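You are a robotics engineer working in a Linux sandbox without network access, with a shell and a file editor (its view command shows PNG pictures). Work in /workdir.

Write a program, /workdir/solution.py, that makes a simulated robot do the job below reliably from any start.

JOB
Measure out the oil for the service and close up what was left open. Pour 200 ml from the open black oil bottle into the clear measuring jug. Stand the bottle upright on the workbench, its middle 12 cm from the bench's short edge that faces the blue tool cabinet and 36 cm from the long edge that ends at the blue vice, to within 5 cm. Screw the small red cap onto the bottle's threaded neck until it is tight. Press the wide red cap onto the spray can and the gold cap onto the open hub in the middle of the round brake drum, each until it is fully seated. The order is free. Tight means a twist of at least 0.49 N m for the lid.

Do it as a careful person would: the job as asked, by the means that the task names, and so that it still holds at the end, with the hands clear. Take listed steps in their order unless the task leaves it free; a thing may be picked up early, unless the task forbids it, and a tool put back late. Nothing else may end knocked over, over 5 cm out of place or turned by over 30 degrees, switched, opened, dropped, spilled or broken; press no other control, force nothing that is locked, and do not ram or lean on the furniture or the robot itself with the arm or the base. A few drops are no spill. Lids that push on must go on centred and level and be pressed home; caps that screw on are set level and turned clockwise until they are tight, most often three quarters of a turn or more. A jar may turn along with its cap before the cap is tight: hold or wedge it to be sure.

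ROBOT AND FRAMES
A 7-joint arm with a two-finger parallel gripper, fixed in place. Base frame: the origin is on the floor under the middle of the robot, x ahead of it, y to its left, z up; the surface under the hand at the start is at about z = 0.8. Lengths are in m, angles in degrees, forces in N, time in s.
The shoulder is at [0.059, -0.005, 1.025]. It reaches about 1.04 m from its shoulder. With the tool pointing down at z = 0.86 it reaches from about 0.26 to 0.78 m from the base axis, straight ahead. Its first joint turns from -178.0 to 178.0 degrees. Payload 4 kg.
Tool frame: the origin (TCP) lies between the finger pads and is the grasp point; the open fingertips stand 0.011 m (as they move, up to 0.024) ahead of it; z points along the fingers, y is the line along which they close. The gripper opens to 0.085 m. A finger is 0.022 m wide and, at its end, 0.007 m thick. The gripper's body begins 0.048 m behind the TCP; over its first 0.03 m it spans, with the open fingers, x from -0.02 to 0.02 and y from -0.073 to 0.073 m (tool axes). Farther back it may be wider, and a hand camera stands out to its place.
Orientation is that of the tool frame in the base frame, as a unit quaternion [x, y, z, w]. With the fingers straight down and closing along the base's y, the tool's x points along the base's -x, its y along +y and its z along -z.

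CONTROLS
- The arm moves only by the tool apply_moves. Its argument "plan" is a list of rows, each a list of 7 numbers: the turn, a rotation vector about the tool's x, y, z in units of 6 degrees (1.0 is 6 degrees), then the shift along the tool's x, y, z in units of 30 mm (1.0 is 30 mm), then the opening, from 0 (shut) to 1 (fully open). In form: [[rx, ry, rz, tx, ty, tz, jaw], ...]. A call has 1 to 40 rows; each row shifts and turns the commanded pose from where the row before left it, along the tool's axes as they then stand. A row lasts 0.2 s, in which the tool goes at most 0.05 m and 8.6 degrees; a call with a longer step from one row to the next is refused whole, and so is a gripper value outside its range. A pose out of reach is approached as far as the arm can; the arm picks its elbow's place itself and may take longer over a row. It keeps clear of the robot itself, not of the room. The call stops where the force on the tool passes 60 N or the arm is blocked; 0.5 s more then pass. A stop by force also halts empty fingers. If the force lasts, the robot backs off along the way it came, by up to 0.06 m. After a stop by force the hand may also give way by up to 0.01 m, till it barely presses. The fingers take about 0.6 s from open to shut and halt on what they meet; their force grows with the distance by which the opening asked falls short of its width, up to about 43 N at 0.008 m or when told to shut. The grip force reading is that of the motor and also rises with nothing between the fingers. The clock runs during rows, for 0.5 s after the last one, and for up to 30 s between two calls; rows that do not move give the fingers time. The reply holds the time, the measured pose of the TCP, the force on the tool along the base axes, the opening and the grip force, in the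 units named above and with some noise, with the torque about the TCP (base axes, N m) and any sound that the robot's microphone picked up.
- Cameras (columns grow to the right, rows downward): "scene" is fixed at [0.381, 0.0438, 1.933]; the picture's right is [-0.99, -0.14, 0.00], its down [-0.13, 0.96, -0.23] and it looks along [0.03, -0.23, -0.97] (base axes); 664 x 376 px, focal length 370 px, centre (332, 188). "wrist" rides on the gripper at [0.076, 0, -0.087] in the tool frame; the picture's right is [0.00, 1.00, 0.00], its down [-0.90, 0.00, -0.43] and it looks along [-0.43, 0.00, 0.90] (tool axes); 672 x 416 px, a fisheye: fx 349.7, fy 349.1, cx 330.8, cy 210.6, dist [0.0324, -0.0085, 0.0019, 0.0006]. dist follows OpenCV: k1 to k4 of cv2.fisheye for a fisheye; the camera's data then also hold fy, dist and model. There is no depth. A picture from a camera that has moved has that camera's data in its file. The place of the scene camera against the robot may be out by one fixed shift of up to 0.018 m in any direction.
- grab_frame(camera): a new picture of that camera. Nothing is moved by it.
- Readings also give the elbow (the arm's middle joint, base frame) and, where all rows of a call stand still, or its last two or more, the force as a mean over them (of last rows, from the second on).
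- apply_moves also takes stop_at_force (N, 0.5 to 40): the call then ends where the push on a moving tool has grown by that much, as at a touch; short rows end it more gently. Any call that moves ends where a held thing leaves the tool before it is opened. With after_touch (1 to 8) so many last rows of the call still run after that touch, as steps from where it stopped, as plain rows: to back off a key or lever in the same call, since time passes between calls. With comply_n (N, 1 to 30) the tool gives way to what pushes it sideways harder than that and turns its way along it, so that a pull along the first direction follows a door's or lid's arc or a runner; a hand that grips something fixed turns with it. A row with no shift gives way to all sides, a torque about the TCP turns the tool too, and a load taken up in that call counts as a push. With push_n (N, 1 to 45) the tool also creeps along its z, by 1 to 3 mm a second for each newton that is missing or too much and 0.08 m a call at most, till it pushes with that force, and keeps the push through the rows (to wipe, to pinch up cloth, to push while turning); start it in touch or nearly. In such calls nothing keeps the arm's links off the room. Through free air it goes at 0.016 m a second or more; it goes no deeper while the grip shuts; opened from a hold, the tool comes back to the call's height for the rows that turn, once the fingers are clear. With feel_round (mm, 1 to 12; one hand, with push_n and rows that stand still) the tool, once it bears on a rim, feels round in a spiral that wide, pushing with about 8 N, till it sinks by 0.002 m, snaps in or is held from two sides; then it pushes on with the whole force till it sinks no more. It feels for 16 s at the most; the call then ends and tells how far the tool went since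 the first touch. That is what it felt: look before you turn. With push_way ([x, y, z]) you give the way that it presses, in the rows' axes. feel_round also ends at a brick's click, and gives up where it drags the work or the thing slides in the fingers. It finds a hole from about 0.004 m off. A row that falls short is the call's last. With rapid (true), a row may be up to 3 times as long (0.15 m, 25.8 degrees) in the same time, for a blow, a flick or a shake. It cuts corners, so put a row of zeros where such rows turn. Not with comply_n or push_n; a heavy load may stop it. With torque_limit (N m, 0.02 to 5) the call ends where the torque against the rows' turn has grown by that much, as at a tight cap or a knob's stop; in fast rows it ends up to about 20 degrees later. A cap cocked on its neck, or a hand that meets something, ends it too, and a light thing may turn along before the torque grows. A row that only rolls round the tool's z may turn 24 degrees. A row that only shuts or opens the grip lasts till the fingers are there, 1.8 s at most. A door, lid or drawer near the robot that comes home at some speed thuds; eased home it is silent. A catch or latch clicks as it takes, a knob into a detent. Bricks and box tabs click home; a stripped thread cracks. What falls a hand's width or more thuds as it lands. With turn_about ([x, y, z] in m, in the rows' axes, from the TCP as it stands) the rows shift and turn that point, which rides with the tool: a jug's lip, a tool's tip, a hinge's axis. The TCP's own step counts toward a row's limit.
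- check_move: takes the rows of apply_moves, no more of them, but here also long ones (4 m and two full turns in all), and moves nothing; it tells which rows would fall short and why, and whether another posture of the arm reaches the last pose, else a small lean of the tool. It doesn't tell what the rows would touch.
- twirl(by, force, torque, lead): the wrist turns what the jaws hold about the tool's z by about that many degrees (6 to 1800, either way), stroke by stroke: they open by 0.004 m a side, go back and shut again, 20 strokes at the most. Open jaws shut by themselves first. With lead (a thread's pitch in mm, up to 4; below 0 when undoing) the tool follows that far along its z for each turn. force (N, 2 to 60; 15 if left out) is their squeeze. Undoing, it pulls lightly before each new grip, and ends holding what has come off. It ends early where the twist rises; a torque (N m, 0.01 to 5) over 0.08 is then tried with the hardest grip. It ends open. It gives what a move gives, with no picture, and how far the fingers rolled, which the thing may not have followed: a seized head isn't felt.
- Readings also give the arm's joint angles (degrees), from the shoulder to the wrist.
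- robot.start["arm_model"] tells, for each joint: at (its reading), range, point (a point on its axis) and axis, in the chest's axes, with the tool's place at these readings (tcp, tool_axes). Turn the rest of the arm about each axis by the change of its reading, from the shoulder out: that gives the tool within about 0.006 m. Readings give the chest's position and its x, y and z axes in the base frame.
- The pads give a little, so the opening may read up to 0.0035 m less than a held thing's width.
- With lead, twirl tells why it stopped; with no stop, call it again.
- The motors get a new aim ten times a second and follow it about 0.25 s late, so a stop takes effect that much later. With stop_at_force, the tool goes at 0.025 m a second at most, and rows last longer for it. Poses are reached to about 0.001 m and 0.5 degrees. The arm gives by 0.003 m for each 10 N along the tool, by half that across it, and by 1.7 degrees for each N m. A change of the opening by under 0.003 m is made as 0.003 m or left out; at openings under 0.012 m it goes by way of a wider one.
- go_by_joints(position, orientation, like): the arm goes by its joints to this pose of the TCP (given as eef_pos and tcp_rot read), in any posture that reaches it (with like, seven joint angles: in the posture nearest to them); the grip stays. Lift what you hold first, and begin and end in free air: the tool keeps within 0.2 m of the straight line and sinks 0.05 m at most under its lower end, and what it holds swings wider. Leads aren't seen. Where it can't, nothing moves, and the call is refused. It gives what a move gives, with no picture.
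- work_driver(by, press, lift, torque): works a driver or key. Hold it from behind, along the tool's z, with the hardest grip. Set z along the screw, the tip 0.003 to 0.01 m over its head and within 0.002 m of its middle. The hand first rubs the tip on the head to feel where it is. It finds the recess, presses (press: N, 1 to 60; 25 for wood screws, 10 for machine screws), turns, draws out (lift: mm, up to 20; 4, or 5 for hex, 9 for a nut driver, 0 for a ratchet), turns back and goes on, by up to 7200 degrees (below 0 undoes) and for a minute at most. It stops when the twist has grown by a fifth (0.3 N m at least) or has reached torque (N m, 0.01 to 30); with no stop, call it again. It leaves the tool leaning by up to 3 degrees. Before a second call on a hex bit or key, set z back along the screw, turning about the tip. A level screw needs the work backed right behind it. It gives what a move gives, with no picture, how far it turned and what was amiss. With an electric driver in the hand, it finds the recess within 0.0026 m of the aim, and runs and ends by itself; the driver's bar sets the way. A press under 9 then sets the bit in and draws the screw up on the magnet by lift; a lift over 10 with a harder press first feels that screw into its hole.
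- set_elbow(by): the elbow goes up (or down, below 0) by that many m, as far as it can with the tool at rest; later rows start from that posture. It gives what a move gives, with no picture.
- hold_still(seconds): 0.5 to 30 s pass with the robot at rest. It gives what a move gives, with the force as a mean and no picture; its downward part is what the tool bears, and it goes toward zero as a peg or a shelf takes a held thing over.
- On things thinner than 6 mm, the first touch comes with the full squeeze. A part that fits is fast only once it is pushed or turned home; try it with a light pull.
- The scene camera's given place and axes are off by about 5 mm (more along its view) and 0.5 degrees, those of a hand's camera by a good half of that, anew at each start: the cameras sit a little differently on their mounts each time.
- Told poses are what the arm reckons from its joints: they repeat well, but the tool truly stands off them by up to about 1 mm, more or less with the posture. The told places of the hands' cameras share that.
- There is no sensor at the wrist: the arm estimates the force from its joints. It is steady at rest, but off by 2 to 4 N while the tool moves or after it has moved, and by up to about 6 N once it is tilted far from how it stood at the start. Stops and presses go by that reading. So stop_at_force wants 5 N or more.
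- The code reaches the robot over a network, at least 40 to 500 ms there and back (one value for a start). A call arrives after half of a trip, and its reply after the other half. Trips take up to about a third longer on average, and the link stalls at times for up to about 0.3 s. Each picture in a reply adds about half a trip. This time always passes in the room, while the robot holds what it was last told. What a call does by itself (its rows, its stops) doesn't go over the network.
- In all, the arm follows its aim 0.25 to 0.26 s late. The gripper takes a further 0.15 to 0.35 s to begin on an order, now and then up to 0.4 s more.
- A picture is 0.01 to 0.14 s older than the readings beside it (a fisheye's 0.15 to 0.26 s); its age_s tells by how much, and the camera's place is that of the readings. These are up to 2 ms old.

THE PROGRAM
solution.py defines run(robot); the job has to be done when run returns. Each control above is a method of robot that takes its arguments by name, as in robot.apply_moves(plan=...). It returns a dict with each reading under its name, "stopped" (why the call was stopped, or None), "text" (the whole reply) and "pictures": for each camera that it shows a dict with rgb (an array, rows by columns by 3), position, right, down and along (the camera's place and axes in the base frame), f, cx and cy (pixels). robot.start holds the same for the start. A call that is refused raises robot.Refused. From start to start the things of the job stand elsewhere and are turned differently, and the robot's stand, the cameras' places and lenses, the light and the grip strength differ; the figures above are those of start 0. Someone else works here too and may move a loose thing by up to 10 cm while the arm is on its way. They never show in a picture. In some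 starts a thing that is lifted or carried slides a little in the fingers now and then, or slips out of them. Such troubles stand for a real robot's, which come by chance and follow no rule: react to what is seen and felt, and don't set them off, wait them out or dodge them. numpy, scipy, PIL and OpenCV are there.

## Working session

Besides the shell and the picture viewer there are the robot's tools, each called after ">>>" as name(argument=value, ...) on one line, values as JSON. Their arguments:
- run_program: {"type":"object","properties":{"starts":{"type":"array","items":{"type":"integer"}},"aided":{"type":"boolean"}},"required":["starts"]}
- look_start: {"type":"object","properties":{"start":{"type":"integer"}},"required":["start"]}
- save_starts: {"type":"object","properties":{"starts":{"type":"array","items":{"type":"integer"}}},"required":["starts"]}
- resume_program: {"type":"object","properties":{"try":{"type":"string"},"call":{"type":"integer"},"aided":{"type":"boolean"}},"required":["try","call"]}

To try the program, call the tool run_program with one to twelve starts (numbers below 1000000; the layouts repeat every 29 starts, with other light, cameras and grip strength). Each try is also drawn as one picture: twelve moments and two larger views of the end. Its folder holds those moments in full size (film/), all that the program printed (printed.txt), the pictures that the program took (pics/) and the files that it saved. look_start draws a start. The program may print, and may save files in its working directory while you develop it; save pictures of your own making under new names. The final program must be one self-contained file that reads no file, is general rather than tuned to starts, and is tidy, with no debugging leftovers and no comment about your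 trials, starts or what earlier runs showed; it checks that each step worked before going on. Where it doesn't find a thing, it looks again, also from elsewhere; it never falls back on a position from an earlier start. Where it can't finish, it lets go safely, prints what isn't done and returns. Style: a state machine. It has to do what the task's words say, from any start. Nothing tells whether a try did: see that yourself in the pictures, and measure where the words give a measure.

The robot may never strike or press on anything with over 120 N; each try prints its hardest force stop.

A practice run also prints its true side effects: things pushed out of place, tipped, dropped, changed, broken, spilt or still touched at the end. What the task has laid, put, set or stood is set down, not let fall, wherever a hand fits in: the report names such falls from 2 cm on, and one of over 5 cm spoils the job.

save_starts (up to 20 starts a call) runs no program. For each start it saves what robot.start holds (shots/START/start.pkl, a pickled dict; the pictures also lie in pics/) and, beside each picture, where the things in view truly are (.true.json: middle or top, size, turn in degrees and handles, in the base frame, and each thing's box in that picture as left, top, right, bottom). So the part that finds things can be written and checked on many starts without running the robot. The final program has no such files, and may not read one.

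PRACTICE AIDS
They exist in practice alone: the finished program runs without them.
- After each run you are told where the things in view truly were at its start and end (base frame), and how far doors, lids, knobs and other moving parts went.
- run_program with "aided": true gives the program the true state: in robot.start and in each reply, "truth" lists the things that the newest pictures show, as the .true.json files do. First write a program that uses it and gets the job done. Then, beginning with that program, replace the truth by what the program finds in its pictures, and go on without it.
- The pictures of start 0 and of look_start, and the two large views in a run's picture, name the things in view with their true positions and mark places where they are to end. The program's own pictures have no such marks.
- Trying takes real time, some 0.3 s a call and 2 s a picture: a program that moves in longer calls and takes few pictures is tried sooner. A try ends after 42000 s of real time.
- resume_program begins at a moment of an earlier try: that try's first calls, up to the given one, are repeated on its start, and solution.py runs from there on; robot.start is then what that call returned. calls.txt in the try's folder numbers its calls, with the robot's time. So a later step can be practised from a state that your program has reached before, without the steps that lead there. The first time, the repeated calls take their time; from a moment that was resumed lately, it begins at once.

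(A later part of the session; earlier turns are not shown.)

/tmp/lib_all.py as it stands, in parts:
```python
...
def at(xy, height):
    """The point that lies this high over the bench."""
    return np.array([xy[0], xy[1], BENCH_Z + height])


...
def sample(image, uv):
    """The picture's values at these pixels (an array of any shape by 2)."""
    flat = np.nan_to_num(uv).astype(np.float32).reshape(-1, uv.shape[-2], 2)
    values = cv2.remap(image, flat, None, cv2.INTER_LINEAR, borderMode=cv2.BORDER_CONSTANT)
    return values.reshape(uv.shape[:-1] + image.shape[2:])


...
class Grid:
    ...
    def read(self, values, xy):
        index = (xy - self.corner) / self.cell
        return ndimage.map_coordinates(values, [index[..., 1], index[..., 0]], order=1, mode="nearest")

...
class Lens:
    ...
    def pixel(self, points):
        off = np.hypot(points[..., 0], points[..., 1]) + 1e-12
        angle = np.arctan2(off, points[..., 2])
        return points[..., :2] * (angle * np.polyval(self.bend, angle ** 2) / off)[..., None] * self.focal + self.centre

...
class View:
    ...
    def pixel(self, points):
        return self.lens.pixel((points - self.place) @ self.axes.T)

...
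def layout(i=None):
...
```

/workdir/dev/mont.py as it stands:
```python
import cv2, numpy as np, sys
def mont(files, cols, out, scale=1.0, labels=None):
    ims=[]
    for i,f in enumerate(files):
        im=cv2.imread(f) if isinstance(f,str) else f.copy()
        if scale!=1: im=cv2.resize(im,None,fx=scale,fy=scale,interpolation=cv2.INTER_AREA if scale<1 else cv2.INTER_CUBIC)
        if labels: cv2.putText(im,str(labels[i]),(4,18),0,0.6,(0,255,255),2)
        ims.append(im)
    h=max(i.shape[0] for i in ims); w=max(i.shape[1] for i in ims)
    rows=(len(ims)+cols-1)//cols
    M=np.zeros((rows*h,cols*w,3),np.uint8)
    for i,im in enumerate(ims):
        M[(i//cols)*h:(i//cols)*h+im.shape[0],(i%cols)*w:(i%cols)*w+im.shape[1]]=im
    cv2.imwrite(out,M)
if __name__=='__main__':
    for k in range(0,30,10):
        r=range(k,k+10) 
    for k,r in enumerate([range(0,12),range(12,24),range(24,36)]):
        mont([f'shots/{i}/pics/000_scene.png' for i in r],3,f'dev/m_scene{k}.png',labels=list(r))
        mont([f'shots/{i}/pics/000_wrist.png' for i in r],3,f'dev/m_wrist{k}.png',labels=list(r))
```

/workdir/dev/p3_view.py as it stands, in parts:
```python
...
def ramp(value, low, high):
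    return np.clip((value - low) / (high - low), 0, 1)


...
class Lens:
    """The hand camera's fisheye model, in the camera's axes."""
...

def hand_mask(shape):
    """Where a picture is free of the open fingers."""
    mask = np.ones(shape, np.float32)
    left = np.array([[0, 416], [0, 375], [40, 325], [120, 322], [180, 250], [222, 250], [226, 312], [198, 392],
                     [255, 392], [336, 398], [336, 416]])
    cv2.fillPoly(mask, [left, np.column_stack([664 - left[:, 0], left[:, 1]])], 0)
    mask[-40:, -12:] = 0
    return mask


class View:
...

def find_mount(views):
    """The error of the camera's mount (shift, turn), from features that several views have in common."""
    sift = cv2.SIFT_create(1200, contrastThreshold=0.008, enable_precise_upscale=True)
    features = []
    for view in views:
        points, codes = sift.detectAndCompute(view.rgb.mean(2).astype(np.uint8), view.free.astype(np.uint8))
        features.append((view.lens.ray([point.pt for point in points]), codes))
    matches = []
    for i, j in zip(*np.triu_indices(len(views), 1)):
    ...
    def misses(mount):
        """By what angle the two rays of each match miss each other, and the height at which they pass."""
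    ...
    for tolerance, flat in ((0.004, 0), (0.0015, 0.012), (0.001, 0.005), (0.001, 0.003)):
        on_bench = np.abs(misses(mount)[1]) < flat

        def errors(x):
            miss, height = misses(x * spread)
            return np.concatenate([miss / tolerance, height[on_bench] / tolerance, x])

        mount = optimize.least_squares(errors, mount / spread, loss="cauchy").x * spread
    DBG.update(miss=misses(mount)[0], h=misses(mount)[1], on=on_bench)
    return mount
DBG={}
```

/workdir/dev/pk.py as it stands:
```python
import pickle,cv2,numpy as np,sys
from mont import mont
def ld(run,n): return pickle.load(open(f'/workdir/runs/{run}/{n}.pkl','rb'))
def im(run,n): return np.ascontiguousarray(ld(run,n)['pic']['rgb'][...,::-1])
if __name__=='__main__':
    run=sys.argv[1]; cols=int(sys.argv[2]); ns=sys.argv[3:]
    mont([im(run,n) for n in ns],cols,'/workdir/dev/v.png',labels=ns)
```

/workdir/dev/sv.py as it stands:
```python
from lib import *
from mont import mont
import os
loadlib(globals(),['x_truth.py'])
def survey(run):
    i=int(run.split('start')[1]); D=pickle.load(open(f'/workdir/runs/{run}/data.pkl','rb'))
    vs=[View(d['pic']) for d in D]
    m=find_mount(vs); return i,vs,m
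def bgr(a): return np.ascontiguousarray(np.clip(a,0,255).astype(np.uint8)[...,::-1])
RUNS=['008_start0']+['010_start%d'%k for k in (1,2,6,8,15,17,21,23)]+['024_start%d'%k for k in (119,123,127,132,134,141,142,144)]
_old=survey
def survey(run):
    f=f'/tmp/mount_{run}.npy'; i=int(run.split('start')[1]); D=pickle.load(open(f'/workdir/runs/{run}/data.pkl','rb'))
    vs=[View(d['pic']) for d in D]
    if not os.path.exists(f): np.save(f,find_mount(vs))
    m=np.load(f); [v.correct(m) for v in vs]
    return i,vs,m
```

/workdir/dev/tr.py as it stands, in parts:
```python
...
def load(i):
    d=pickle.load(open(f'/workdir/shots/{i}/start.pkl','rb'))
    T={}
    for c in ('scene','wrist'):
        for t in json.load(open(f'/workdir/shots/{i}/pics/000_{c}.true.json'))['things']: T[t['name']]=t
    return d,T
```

View /workdir/dev/v.png

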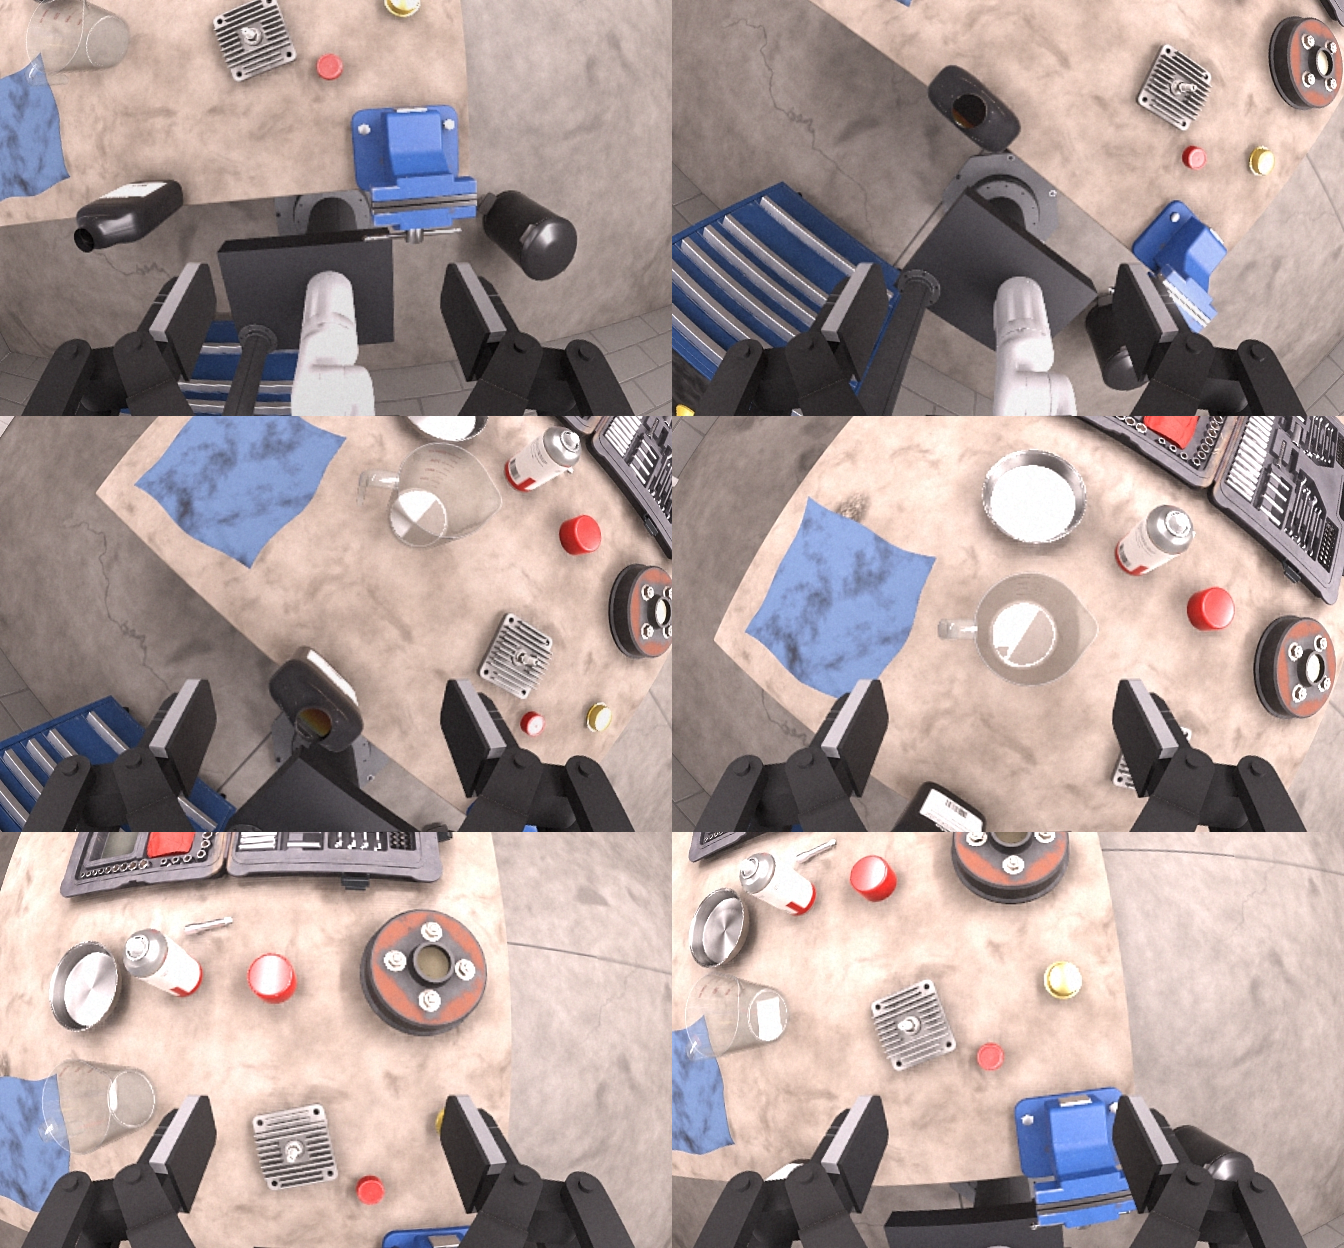

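```bash
cd /workdir && ls runs/004* runs/005* | head -60; cat dev/cam0.py | head -40
```

```text
runs/004_start4:
bottle_top.pkl
bottle_top2.pkl
calls.txt
can_top.pkl
can_top2.pkl
drum_top.pkl
drum_top2.pkl
film
film.png
first.pkl
gold_top.pkl
gold_top2.pkl
jug_top.pkl
jug_top2.pkl
lid_top.pkl
lid_top2.pkl
pics
printed.txt
red_top.pkl
red_top2.pkl
scene.pkl
solution.py

runs/005_start4:
bottle_wide.pkl
calls.txt
can_obl.pkl
can_side.pkl
drum_obl.pkl
drum_side.pkl
film
film.png
hand_shut.pkl
hand_side.pkl
hand_top.pkl
jug_side.pkl
pics
printed.txt
shut.pkl
solution.py
import numpy as np, cv2
class View:
    def __init__(s,pic):
        s.rgb=pic['rgb']; s.c=np.array(pic['position'],float); s.M=np.array([pic['right'],pic['down'],pic['along']],float)
        s.f=np.array([pic['f'],pic.get('fy',pic['f'])]); s.pp=np.array([pic['cx'],pic['cy']]); s.k=pic.get('dist') if pic.get('model')=='fisheye' else None
    def project(s,P):
        X=(np.asarray(P,float)-s.c)@s.M.T
        if s.k is None: return X[...,:2]/X[...,2:]*s.f+s.pp
        r=np.hypot(X[...,0],X[...,1])+1e-12; t=np.arctan2(r,X[...,2]); t2=t*t; k=s.k
        return X[...,:2]*(t*(1+t2*(k[0]+t2*(k[1]+t2*(k[2]+t2*k[3]))))/r)[...,None]*s.f+s.pp
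    def ray(s,uv):
        m=(np.asarray(uv,float)-s.pp)/s.f
        if s.k is None: d=np.concatenate([m,np.ones(m.shape[:-1]+(1,))],-1)
        else:
            td=np.linalg.norm(m,axis=-1)+1e-12; t=td.copy(); k=s.k
            for _ in range(8): t2=t*t; t=td/(1+t2*(k[0]+t2*(k[1]+t2*(k[2]+t2*k[3]))))
            d=np.concatenate([m*(np.sin(t)/td)[...,None],np.cos(t)[...,None]],-1)
        d=d@s.M; return d/np.linalg.norm(d,axis=-1,keepdims=True)
    def plane(s,uv,z):
        d=s.ray(uv); return s.c+d*((z-s.c[2])/d[...,2])[...,None]
def circ(c,r,z,n=72):
    a=np.linspace(0,2*np.pi,n,endpoint=False); return np.stack([c[0]+r*np.cos(a),c[1]+r*np.sin(a),np.full(n,z)],1)
def zoom(v,box,k,curves=()):
    x0,y0,x1,y1=box; im=cv2.resize(np.ascontiguousarray(v.rgb[y0:y1,x0:x1,::-1]),None,fx=k,fy=k,interpolation=cv2.INTER_CUBIC)
    for P in curves:
        for u in v.project(P): cv2.circle(im,(int(round((u[0]-x0+0.5)*k-0.5)),int(round((u[1]-y0+0.5)*k-0.5))),1,(0,255,0),-1)
    return im
```

```bash
cd /workdir/dev && python3 pk.py 004_start4 2 bottle_top can_top drum_top gold_top jug_top lid_top red_top bottle_top2 && cp v.png v2.png && python3 pk.py 005_start4 2 bottle_wide can_obl can_side drum_obl drum_side jug_side hand_shut shut
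```

```text
(no output)
```

View /workdir/dev/v2.png

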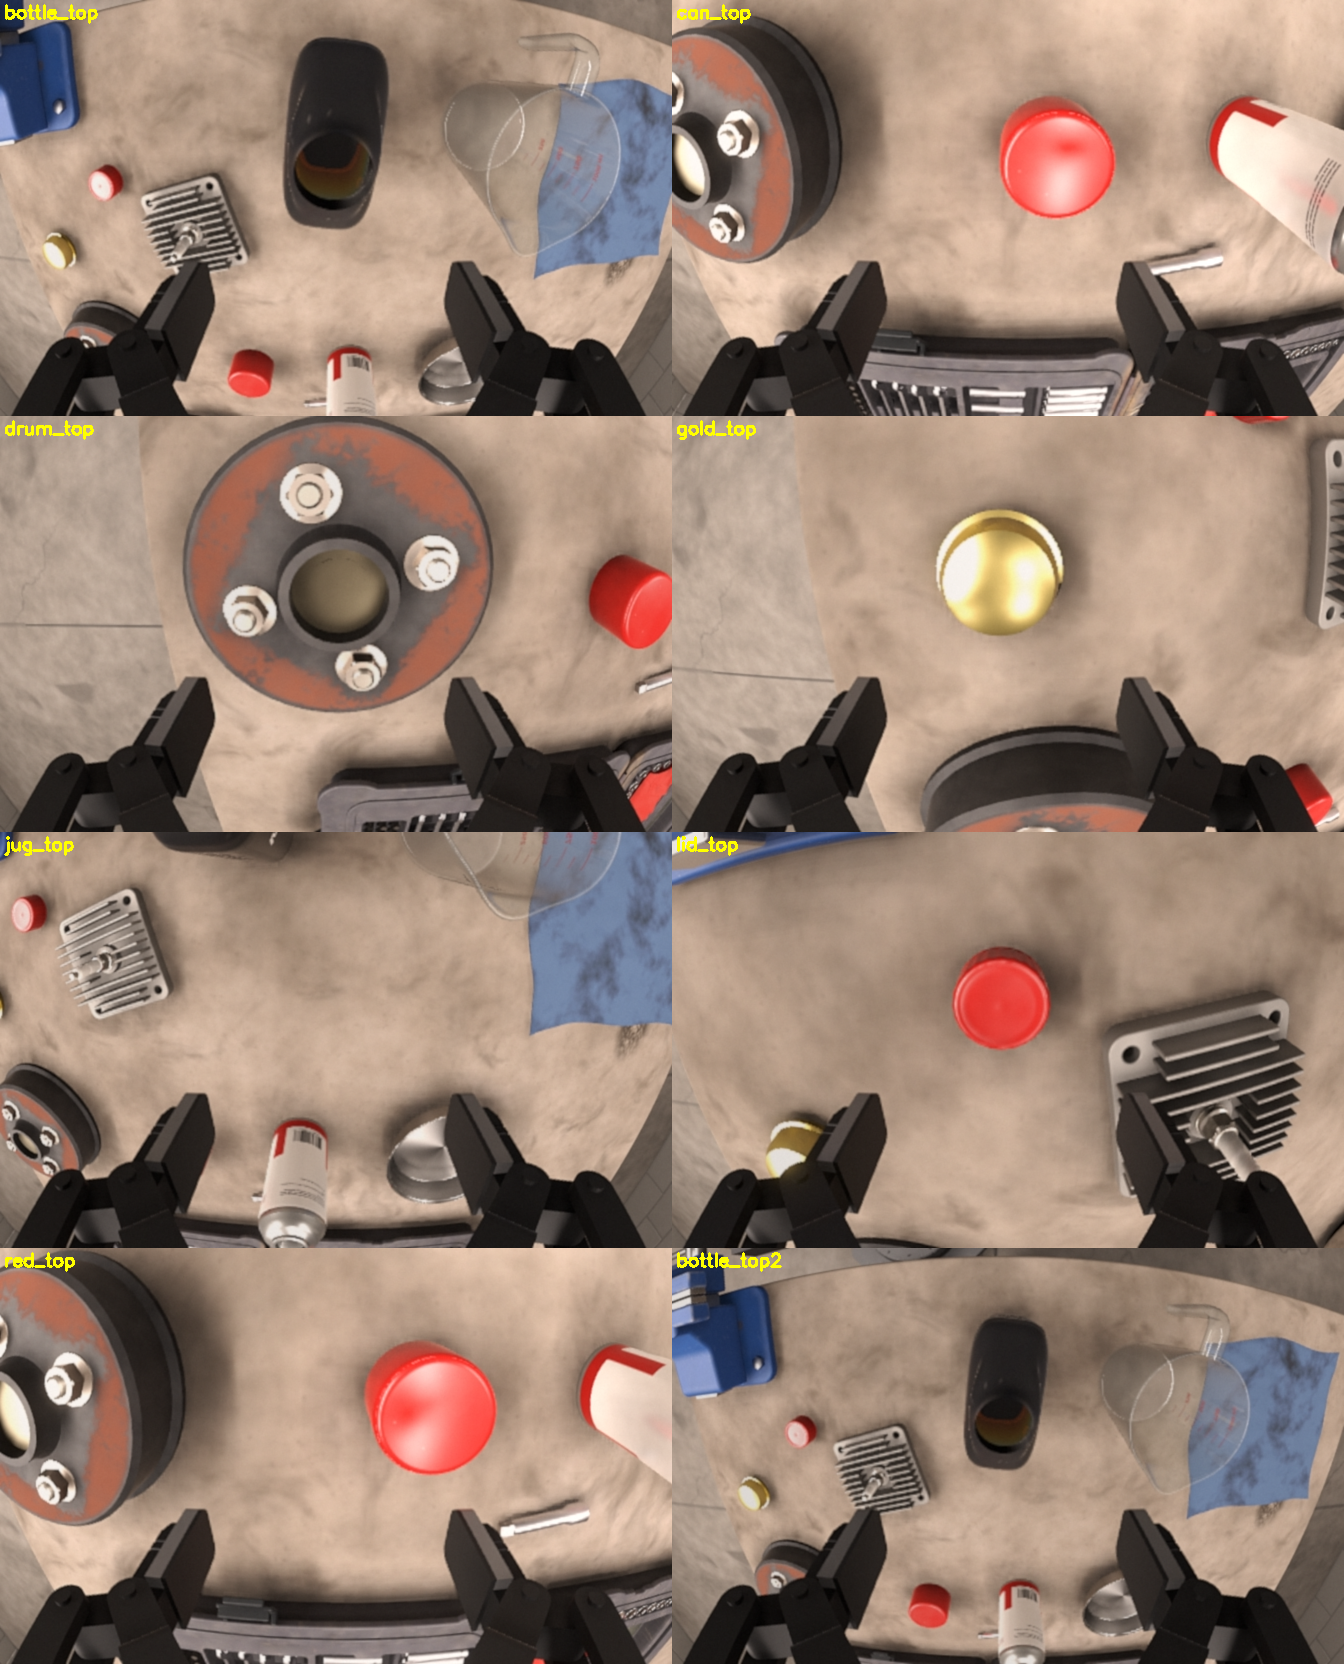

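View /workdir/dev/v.png

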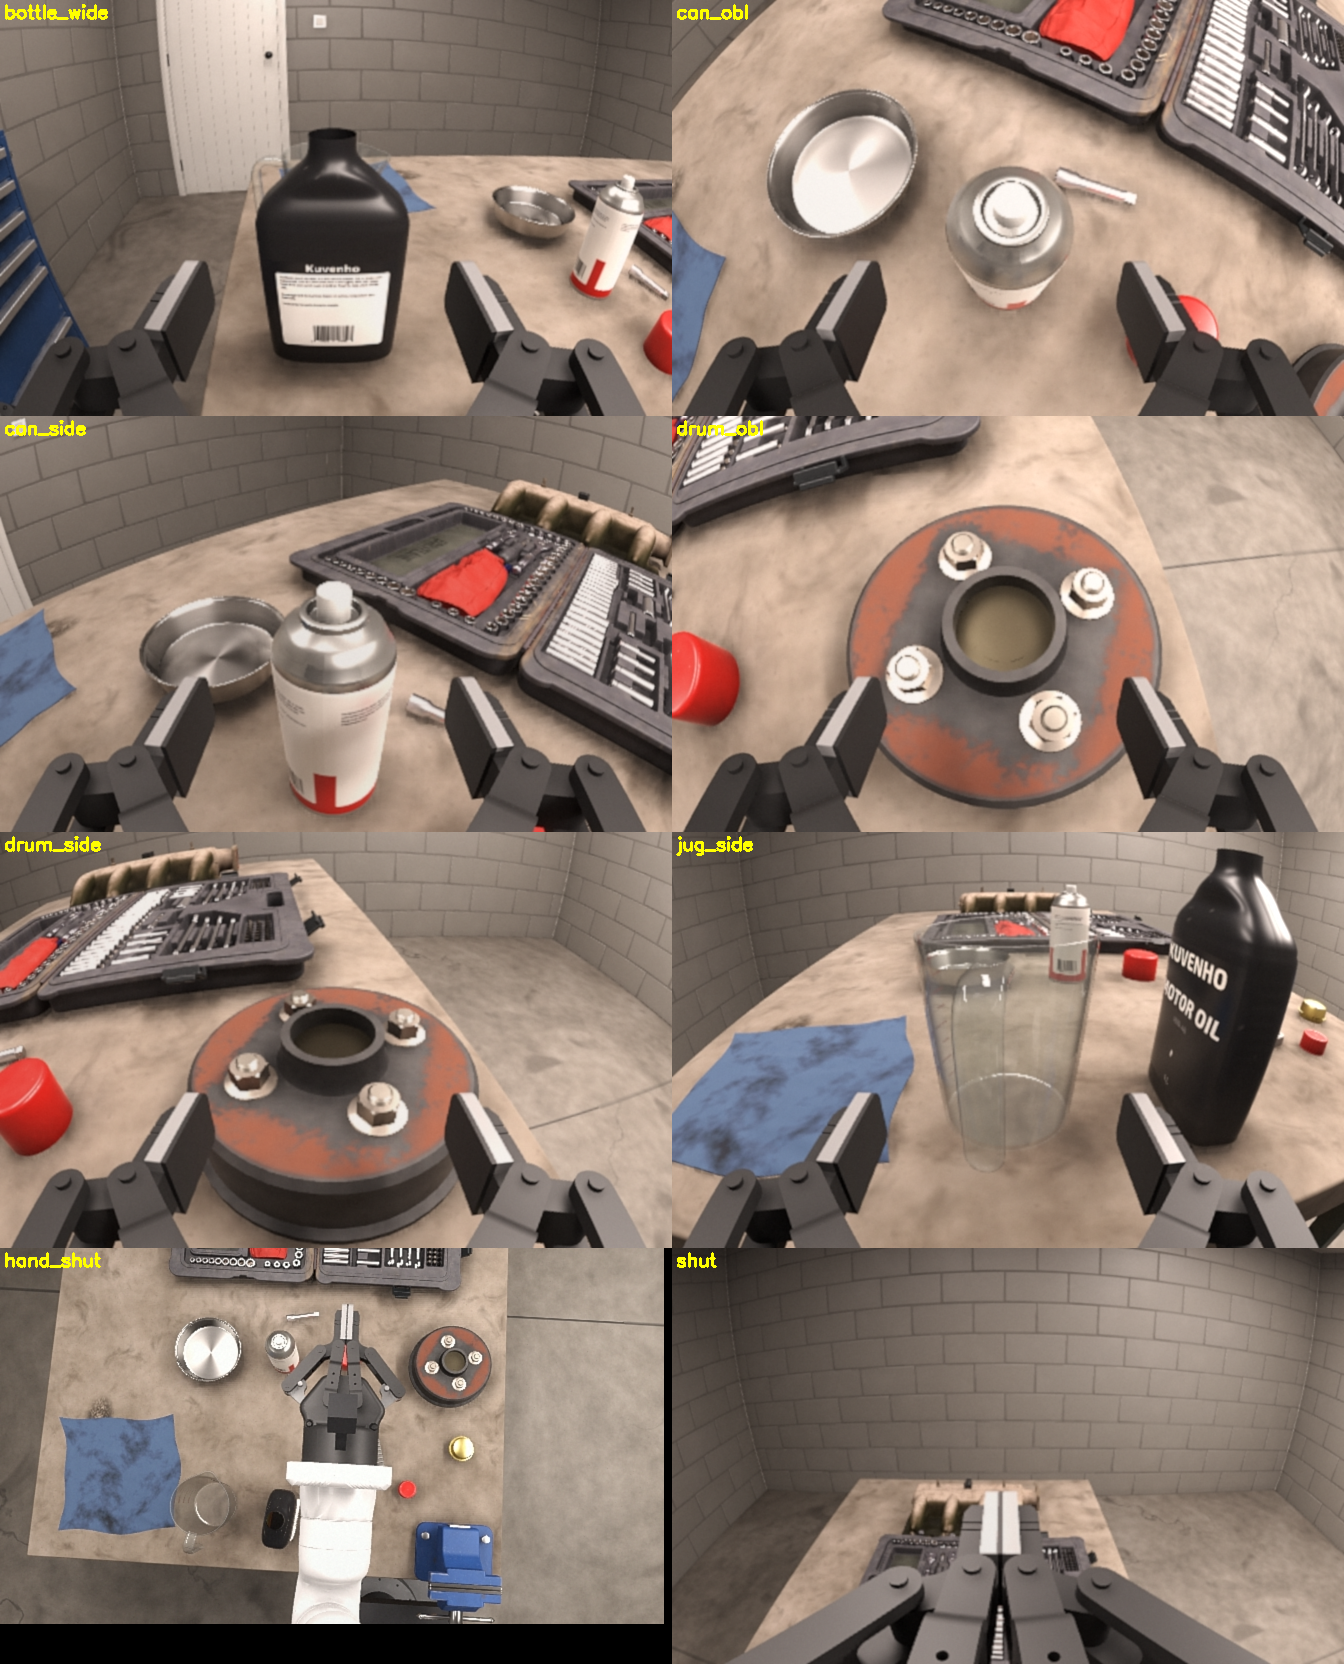

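```bash
cd /workdir/dev && cat > t6.py <<'E'
exec(open('sv.py').read())
S={}
for run in RUNS:
    i,vs,m=survey(run); T=layout(i); B=T['B']
    L=[np.log(cv2.GaussianBlur(v.rgb,(0,0),0.8)+10) for v in vs]
    def get(k,P):
        uv=vs[k].pixel(P[None]); ok=sample(vs[k].free,uv)[0]>0.99; return sample(L[k],uv)[0][ok]
    rng=np.random.default_rng(0)
    def disc(c,r0,r1,h,n=200):
        r=np.sqrt(rng.uniform(r0**2,r1**2,n)); a=rng.uniform(0,7,n); return np.stack([c[0]+r*np.cos(a),c[1]+r*np.sin(a),0.8+h+0*a],1)
    ben=np.array([at(B(x,y),0) for x in np.linspace(-.3,.3,30) for y in np.linspace(-.2,.52,30)])
    row={}
    for k in range(6):
        b=np.median(get(k,ben),0)
        for n,P in (('bench',ben),('small',disc(T['small'],0,.016,.022)),('wide',disc(T['wide'],0,.028,.046)),('gold',disc(T['gold'],0,.02,.028)),('rust',disc(T['drum'],.07,.082,.046)),('vice',disc(B(.24,.43),0,.03,.06)),('bottle',disc(T['bottle'],0.02,.026,.18)),('floor',disc(B(0,.65),0,.08,0)),('can',disc(T['can'],0,.03,.135))):
            x=get(k,P)-b; row.setdefault(n,[]).append(np.stack([x[:,0]-x[:,1],x[:,1]-x[:,2],x.mean(1)],1))
    print(run[4:].ljust(9),end=' ')
    for n in row:
        x=np.concatenate(row[n]); S.setdefault(n,[]).append(np.percentile(x,[10,50,90],0)); print(n,'%.2f %.2f %.2f|'%tuple(np.median(x,0)),end=' ')
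    print()
for n in S: print(n,np.round(np.median(S[n],0).T,2).tolist())
E
python3 t6.py
```

```text
Traceback (most recent call last):
  File "/workdir/dev/t6.py", line 14, in <module>
    b=np.median(get(k,ben),0)
                ~~~^^^^^^^
  File "/workdir/dev/t6.py", line 7, in get
    uv=vs[k].pixel(P[None]); ok=sample(vs[k].free,uv)[0]>0.99; return sample(L[k],uv)[0][ok]
       ~~^^^
IndexError: list index out of range
```

```bash
cd /workdir/dev && sed -i 's/for k in range(6):/for k in range(len(vs)-1):/' t6.py && python3 t6.py
```

```text
start0    bench -0.00 0.00 -0.00| small 0.31 -0.05 -0.07| wide 0.67 -0.04 -0.26| gold -0.12 0.00 0.25| rust 0.19 0.01 -0.22| vice -0.35 -0.44 -0.09| bottle -0.06 -0.10 -1.07| floor -0.04 -0.03 0.03| can -0.07 -0.05 -0.02| 
start1    bench -0.01 0.01 -0.01| small 0.54 -0.05 -0.12| wide 0.77 -0.03 -0.26| gold -0.15 0.05 0.35| rust 0.19 0.03 -0.16| vice -0.38 -0.46 -0.01| bottle -0.08 -0.09 -1.24| floor -0.05 -0.02 0.21| can -0.09 -0.06 0.03| 
start2    bench -0.00 0.00 -0.00| small 0.36 -0.06 -0.07| wide 0.63 -0.04 -0.25| gold -0.10 -0.01 0.25| rust 0.19 0.02 -0.25| vice -0.37 -0.46 -0.13| bottle -0.06 -0.09 -1.08| floor -0.04 -0.03 0.02| can -0.08 -0.06 -0.01| 
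start6    bench -0.00 0.00 -0.00| small 0.59 -0.05 -0.20| wide 0.75 -0.05 -0.26| gold -0.13 -0.01 0.32| rust 0.20 0.02 -0.27| vice -0.38 -0.46 -0.13| bottle -0.05 -0.09 -1.09| floor -0.04 -0.03 0.01| can -0.08 -0.06 -0.01| 
start8    bench -0.01 0.01 -0.01| small 0.63 -0.04 -0.20| wide 0.55 -0.05 -0.11| gold -0.11 0.02 0.30| rust 0.19 0.03 -0.17| vice -0.37 -0.44 -0.07| bottle -0.06 -0.08 -1.08| floor -0.05 -0.02 0.08| can -0.09 -0.06 0.07| 
start15   bench -0.00 0.01 -0.00| small 0.49 -0.05 -0.00| wide 0.73 -0.03 -0.23| gold -0.11 0.02 0.39| rust 0.16 0.01 -0.17| vice -0.36 -0.45 -0.03| bottle -0.06 -0.08 -1.14| floor -0.04 -0.03 0.20| can -0.08 -0.05 0.02| 
start17   bench -0.01 0.00 -0.00| small 0.69 -0.05 -0.16| wide 0.83 -0.03 -0.29| gold -0.10 0.06 0.30| rust 0.19 0.02 -0.26| vice -0.39 -0.47 -0.08| bottle -0.07 -0.09 -1.14| floor -0.05 -0.03 0.11| can -0.08 -0.06 0.00| 
start21   bench -0.00 0.00 -0.00| small 0.45 -0.04 -0.05| wide 0.51 -0.03 -0.15| gold -0.09 0.04 0.28| rust 0.21 0.02 -0.22| vice -0.37 -0.45 -0.11| bottle -0.06 -0.10 -1.11| floor -0.04 -0.03 0.09| can -0.07 -0.04 -0.01| 
start23   bench -0.00 0.01 -0.00| small 0.63 -0.04 -0.19| wide 0.72 -0.03 -0.26| gold -0.14 0.02 0.26| rust 0.20 0.03 -0.26| vice -0.36 -0.45 -0.10| bottle -0.06 -0.09 -1.17| floor -0.04 -0.02 0.01| can -0.08 -0.05 0.04| 
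start119  bench -0.00 0.00 -0.00| small 0.50 -0.05 -0.16| wide 0.55 -0.04 -0.22| gold -0.13 -0.02 0.22| rust 0.17 0.01 -0.25| vice -0.34 -0.45 -0.10| bottle -0.06 -0.10 -1.11| floor -0.04 -0.03 0.03| can -0.08 -0.06 -0.03| 
start123  bench -0.00 0.00 -0.00| small 0.45 -0.05 -0.16| wide 0.33 -0.05 -0.11| gold -0.12 -0.03 0.21| rust 0.19 0.02 -0.24| vice -0.34 -0.44 -0.15| bottle -0.04 -0.09 -1.09| floor -0.04 -0.03 0.02| can -0.08 -0.06 0.00| 
start127  bench -0.01 0.01 -0.00| small 0.30 -0.05 -0.00| wide 0.56 -0.04 -0.22| gold -0.13 -0.03 0.26| rust 0.20 0.03 -0.23| vice -0.37 -0.45 -0.10| bottle -0.06 -0.09 -1.11| floor -0.05 -0.03 0.05| can -0.08 -0.06 -0.01| 
start132  bench -0.00 0.00 -0.00| small 0.51 -0.03 -0.12| wide 0.74 -0.02 -0.29| gold -0.10 0.06 0.24| rust 0.19 0.02 -0.22| vice -0.39 -0.41 -0.09| bottle -0.07 -0.10 -1.10| floor -0.05 -0.02 0.13| can -0.08 -0.04 0.01| 
start134  bench -0.00 0.00 -0.00| small 0.56 -0.04 -0.18| wide 0.41 -0.06 -0.05| gold -0.12 -0.02 0.30| rust 0.22 0.04 -0.28| vice -0.32 -0.43 -0.08| bottle -0.05 -0.09 -1.07| floor -0.04 -0.03 0.01| can -0.08 -0.06 0.02| 
start141  bench -0.01 0.00 -0.00| small 0.43 -0.05 -0.03| wide 0.83 -0.03 -0.29| gold -0.17 0.02 0.34| rust 0.21 0.03 -0.22| vice -0.38 -0.47 -0.06| bottle -0.07 -0.09 -1.15| floor -0.04 -0.02 0.18| can -0.08 -0.06 0.01| 
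start142  bench -0.01 0.00 -0.00| small 0.26 -0.04 0.01| wide 0.68 -0.02 -0.28| gold -0.13 -0.00 0.24| rust 0.21 0.02 -0.18| vice -0.38 -0.36 -0.07| bottle -0.05 -0.08 -1.11| floor -0.05 -0.03 0.07| can -0.08 -0.04 -0.07| 
start144  bench -0.00 0.00 -0.00| small 0.49 -0.04 -0.11| wide 0.66 -0.03 -0.23| gold -0.08 0.05 0.25| rust 0.16 -0.01 -0.23| vice -0.37 -0.44 -0.09| bottle -0.06 -0.11 -1.02| floor -0.04 -0.03 0.10| can -0.08 -0.04 -0.01| 
bench [[-0.06, -0.0, 0.01], [-0.06, 0.0, 0.02], [-0.41, -0.0, 0.14]]
small [[0.24, 0.49, 0.76], [-0.07, -0.05, -0.03], [-0.3, -0.12, 0.1]]
wide [[0.18, 0.67, 0.86], [-0.07, -0.03, -0.01], [-0.37, -0.25, 0.11]]
gold [[-0.13, -0.12, -0.07], [-0.06, 0.02, 0.24], [0.16, 0.26, 0.32]]
rust [[0.03, 0.19, 0.28], [-0.05, 0.02, 0.08], [-0.35, -0.23, -0.19]]
vice [[-0.51, -0.37, -0.28], [-0.54, -0.45, -0.39], [-0.28, -0.09, 0.01]]
bottle [[-0.08, -0.06, -0.01], [-0.12, -0.09, -0.04], [-1.5, -1.11, -0.76]]
floor [[-0.05, -0.04, -0.04], [-0.03, -0.03, -0.02], [-0.01, 0.07, 0.12]]
can [[-0.11, -0.08, -0.03], [-0.07, -0.06, -0.03], [-0.26, 0.0, 0.28]]
```

```bash
cd /workdir/dev && ls ../runs/020_start33/*.pkl && python3 pk.py 020_start33 2 $(ls ../runs/020_start33/*.pkl | xargs -n1 basename | sed 's/.pkl//' | head -4); cat ../shots/0/pics/000_scene.true.json | head -c 3500
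```

```text
../runs/020_start33/v_back.pkl
../runs/020_start33/v_far.pkl
../runs/020_start33/v_side.pkl
../runs/020_start33/v_top.pkl
../runs/020_start33/v_top2.pkl
{"time_s": 0.0, "things": [{"name": "motor oil bottle", "centre": [0.397, 0.014, 0.911], "size": [0.117, 0.058, 0.223], "yaw": 45.0, "tilt": 0, "foot_top_z": [0.8, 1.023], "box": [306, 242, 348, 281]}, {"name": "measuring jug", "centre": [0.591, -0.133, 0.872], "size": [0.173, 0.12, 0.145], "yaw": -31.0, "tilt": 0, "foot_top_z": [0.8, 0.945], "handles": [[0.66, -0.175, 0.88]], "box": [242, 179, 292, 226]}, {"name": "workbench top", "top": [0.552, -0.226, 0.8], "size": [0.58, 0.52], "yaw": 135.0}, {"name": "penetrating oil can", "centre": [0.61, -0.374, 0.881], "size": [0.066, 0.066, 0.162], "yaw": 79.0, "tilt": 0, "foot_top_z": [0.8, 0.961], "box": [262, 109, 289, 145]}, {"name": "brake drum", "centre": [0.433, -0.663, 0.834], "size": [0.188, 0.188, 0.068], "yaw": 7.0, "tilt": 0, "foot_top_z": [0.8, 0.868], "box": [316, 33, 371, 88]}, {"name": "spark plug", "centre": [0.361, -0.332, 0.843], "size": [0.02, 0.02, 0.066], "yaw": 149.0, "tilt": 0, "foot_top_z": [0.81, 0.876]}, {"name": "mower cylinder head", "centre": [0.361, -0.332, 0.818], "size": [0.114, 0.104, 0.035], "yaw": 149.0, "tilt": 0, "foot_top_z": [0.8, 0.835]}, {"name": "lid", "centre": [0.24, -0.368, 0.811], "size": [0.04, 0.04, 0.022], "yaw": 135.0, "tilt": 0, "foot_top_z": [0.8, 0.822]}]}
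```

View /workdir/dev/v.png

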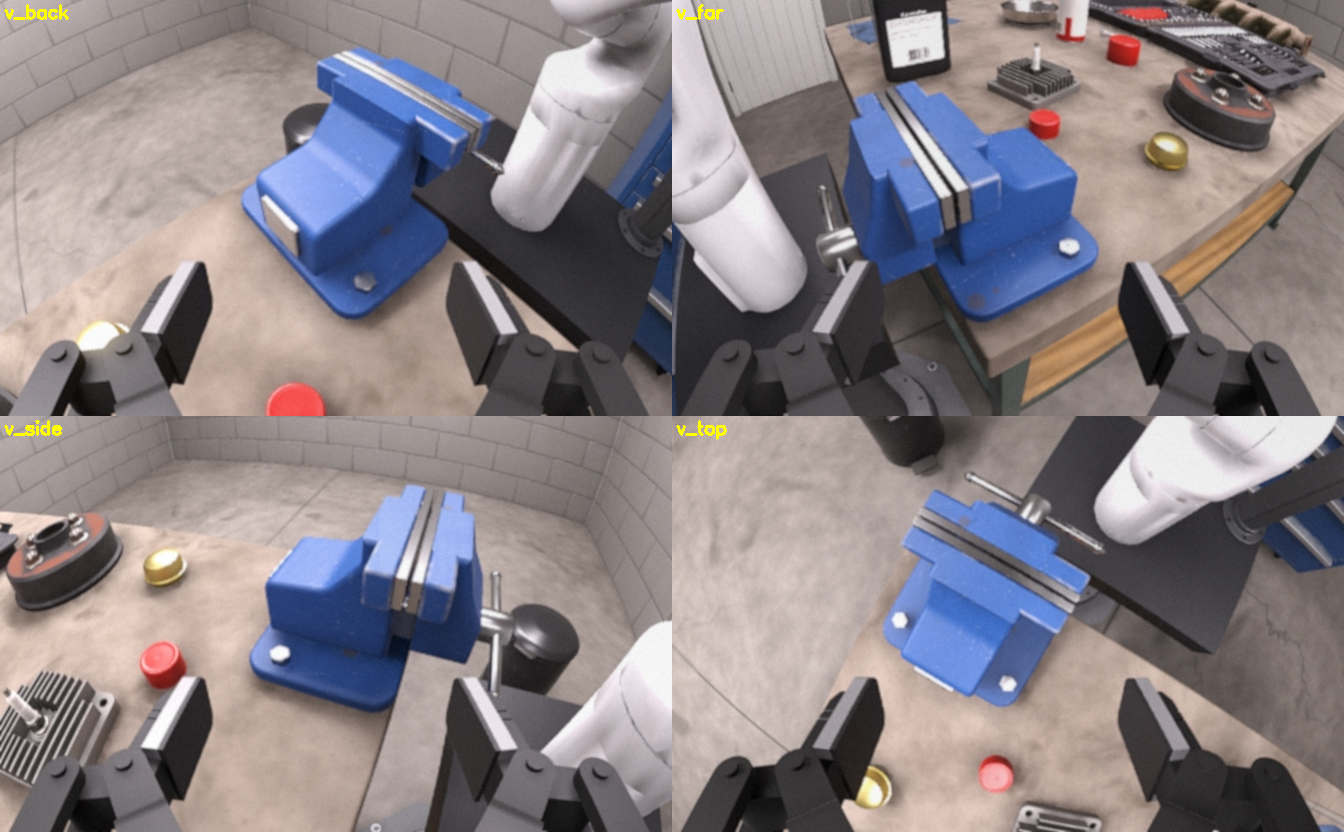

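```bash
cd /workdir/dev && python3 - <<'E'
s=open('p3_view.py').read()
a=s.index('def hand_mask'); b=s.index('def find_mount')
s=s[:a]+'''def hand_mask(shape, width):
    """Where a picture is free of the fingers at this opening."""
    mask = np.ones(shape, np.uint8)
    shut = 1 - width / 0.085
    left = np.array([[-9, 425], [-9, 375], [40, 325], [120, 322], [180, 250], [222, 250], [226, 312], [198, 392],
                     [255, 392], [340, 398], [340, 425]], float)
    left[2:8] += shut * np.array([[95, -20], [115, -25], [122, -15], [116, -15], [116, -15], [140, 0]])
    cv2.fillPoly(mask, [np.int32(left), np.int32(np.column_stack([664 - left[:, 0], left[:, 1]]))], 0)
    mask[-40:, -12:] = 0
    return cv2.erode(mask, cv2.getStructuringElement(cv2.MORPH_ELLIPSE, (25, 25)), borderValue=1).astype(np.float32)


def edge_map(colours):
    """Edges as two channels, cos and sin of twice the normal's angle, each times the edge's distinctness."""
    gx, gy = (cv2.Sobel(colours, -1, *way, scale=0.125) for way in ((1, 0), (0, 1)))
    xx, yy, xy = (gx * gx).sum(2), (gy * gy).sum(2), (gx * gy).sum(2)
    strength = np.sqrt(xx + yy) + 1e-6
    scale = strength * (2 * cv2.GaussianBlur(strength, (0, 0), 3) + 0.012)
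    return np.dstack([xx - yy, 2 * xy]) / scale[..., None]


class View:
    """A picture of the hand's camera, with the camera's pose corrected by the mount's error."""

    def __init__(self, picture, width=0.085, mount=np.zeros(6)):
        self.lens = Lens(picture)
        self.rgb = picture["rgb"].astype(np.float32)
        self.free = hand_mask(self.lens.shape, width)
        self.told = np.array(picture["position"]), np.array([picture["right"], picture["down"], picture["along"]])
        self.correct(mount)
        mix = np.float32([[1, -1, 0], [0, 1, -1], [1 / 3, 1 / 3, 1 / 3]])
        self.colours = np.log(cv2.GaussianBlur(self.rgb, (0, 0), 0.7) + 10) @ mix.T
        self.edges = edge_map(self.colours)
        self.maps = {}

    def correct(self, mount):
        place, axes = self.told
        self.place = place + mount[:3] @ axes
        self.axes = Rotation.from_rotvec(mount[3:]).as_matrix() @ Rotation.from_matrix(axes).as_matrix()

    def balance(self, tint):
        """Sorts the pixels into colour classes, relative to the bench, whose tint is given."""
        red, yellow = (self.colours[..., :2] - tint).transpose(2, 0, 1)
        light = self.colours[..., 2]
        off = np.hypot(cv2.GaussianBlur(red, (0, 0), 1.5), cv2.GaussianBlur(yellow, (0, 0), 1.5))
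        benchlike = light[(off < 0.03) & (self.free > 0) & (light > 4.3)]
        light = light - (np.median(benchlike) if len(benchlike) > 2000 else 5.2)
        self.maps = {
            "red": ramp(red, 0.15, 0.35),
            "rust": ramp(red, 0.05, 0.15) * ramp(red, 0.5, 0.35) * ramp(light, -0.8, -0.5),
            "gold": ramp(yellow - red, 0.08, 0.22) * ramp(light, -0.7, -0.4),
            "blue": ramp(-yellow, 0.2, 0.35),
            "dark": ramp(light, -0.45, -0.85),
            "bench": ramp(off, 0.07, 0.035) * ramp(light, -0.7, -0.45) * ramp(light, 0.4, 0.25)}

    def pixel(self, points):
        return self.lens.pixel((points - self.place) @ self.axes.T)

    def ray(self, pixels):
        return self.lens.ray(pixels) @ self.axes


def bench_tint(views):
    """The commonest tint among the light pixels of views that mostly show the bench."""
    tints = np.concatenate([cv2.GaussianBlur(view.colours, (0, 0), 2)[40:240:4, 130:540:4].reshape(-1, 3)
                            for view in views])
    tints = tints[tints[:, 2] > np.median(tints[:, 2]) - 0.3, :2]
    tint = np.median(tints, 0)
    for _ in range(10):
        tint = tints[np.linalg.norm(tints - tint, axis=1) < 0.025].mean(0)
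    return tint


'''+s[b:]
s=s.replace('''    DBG.update(miss=misses(mount)[0], h=misses(mount)[1], on=on_bench)
''','').replace('DBG={}\n','')
open('p3_view.py','w').write(s)
s=open('sv.py').read()
s=s.replace("m=np.load(f); [v.correct(m) for v in vs]","m=np.load(f); [v.correct(m) for v in vs]; t=bench_tint(vs); [v.balance(t) for v in vs]")
open('sv.py','w').write(s)
E
cat > t7.py <<'E'
exec(open('sv.py').read())
rows=[]
for run,k in ((RUNS[1],4),(RUNS[10],4),(RUNS[15],5),(RUNS[5],2)):
    i,vs,m=survey(run); v=vs[k]; M=v.maps
    a=bgr(v.rgb*(0.5+0.5*v.free[...,None])); b=bgr(255*np.dstack([M['red']+M['gold']+.5*M['rust'],M['gold']+.3*M['rust'],M['blue']])+100*M['bench'][...,None]); c=cv2.cvtColor(np.uint8(np.clip(200*np.linalg.norm(v.edges,axis=2),0,255)),8)
    rows.append(np.hstack([a,b,c]))
cv2.imwrite('v.png',np.vstack(rows))
E
python3 t7.py
```

```text
(no output)
```

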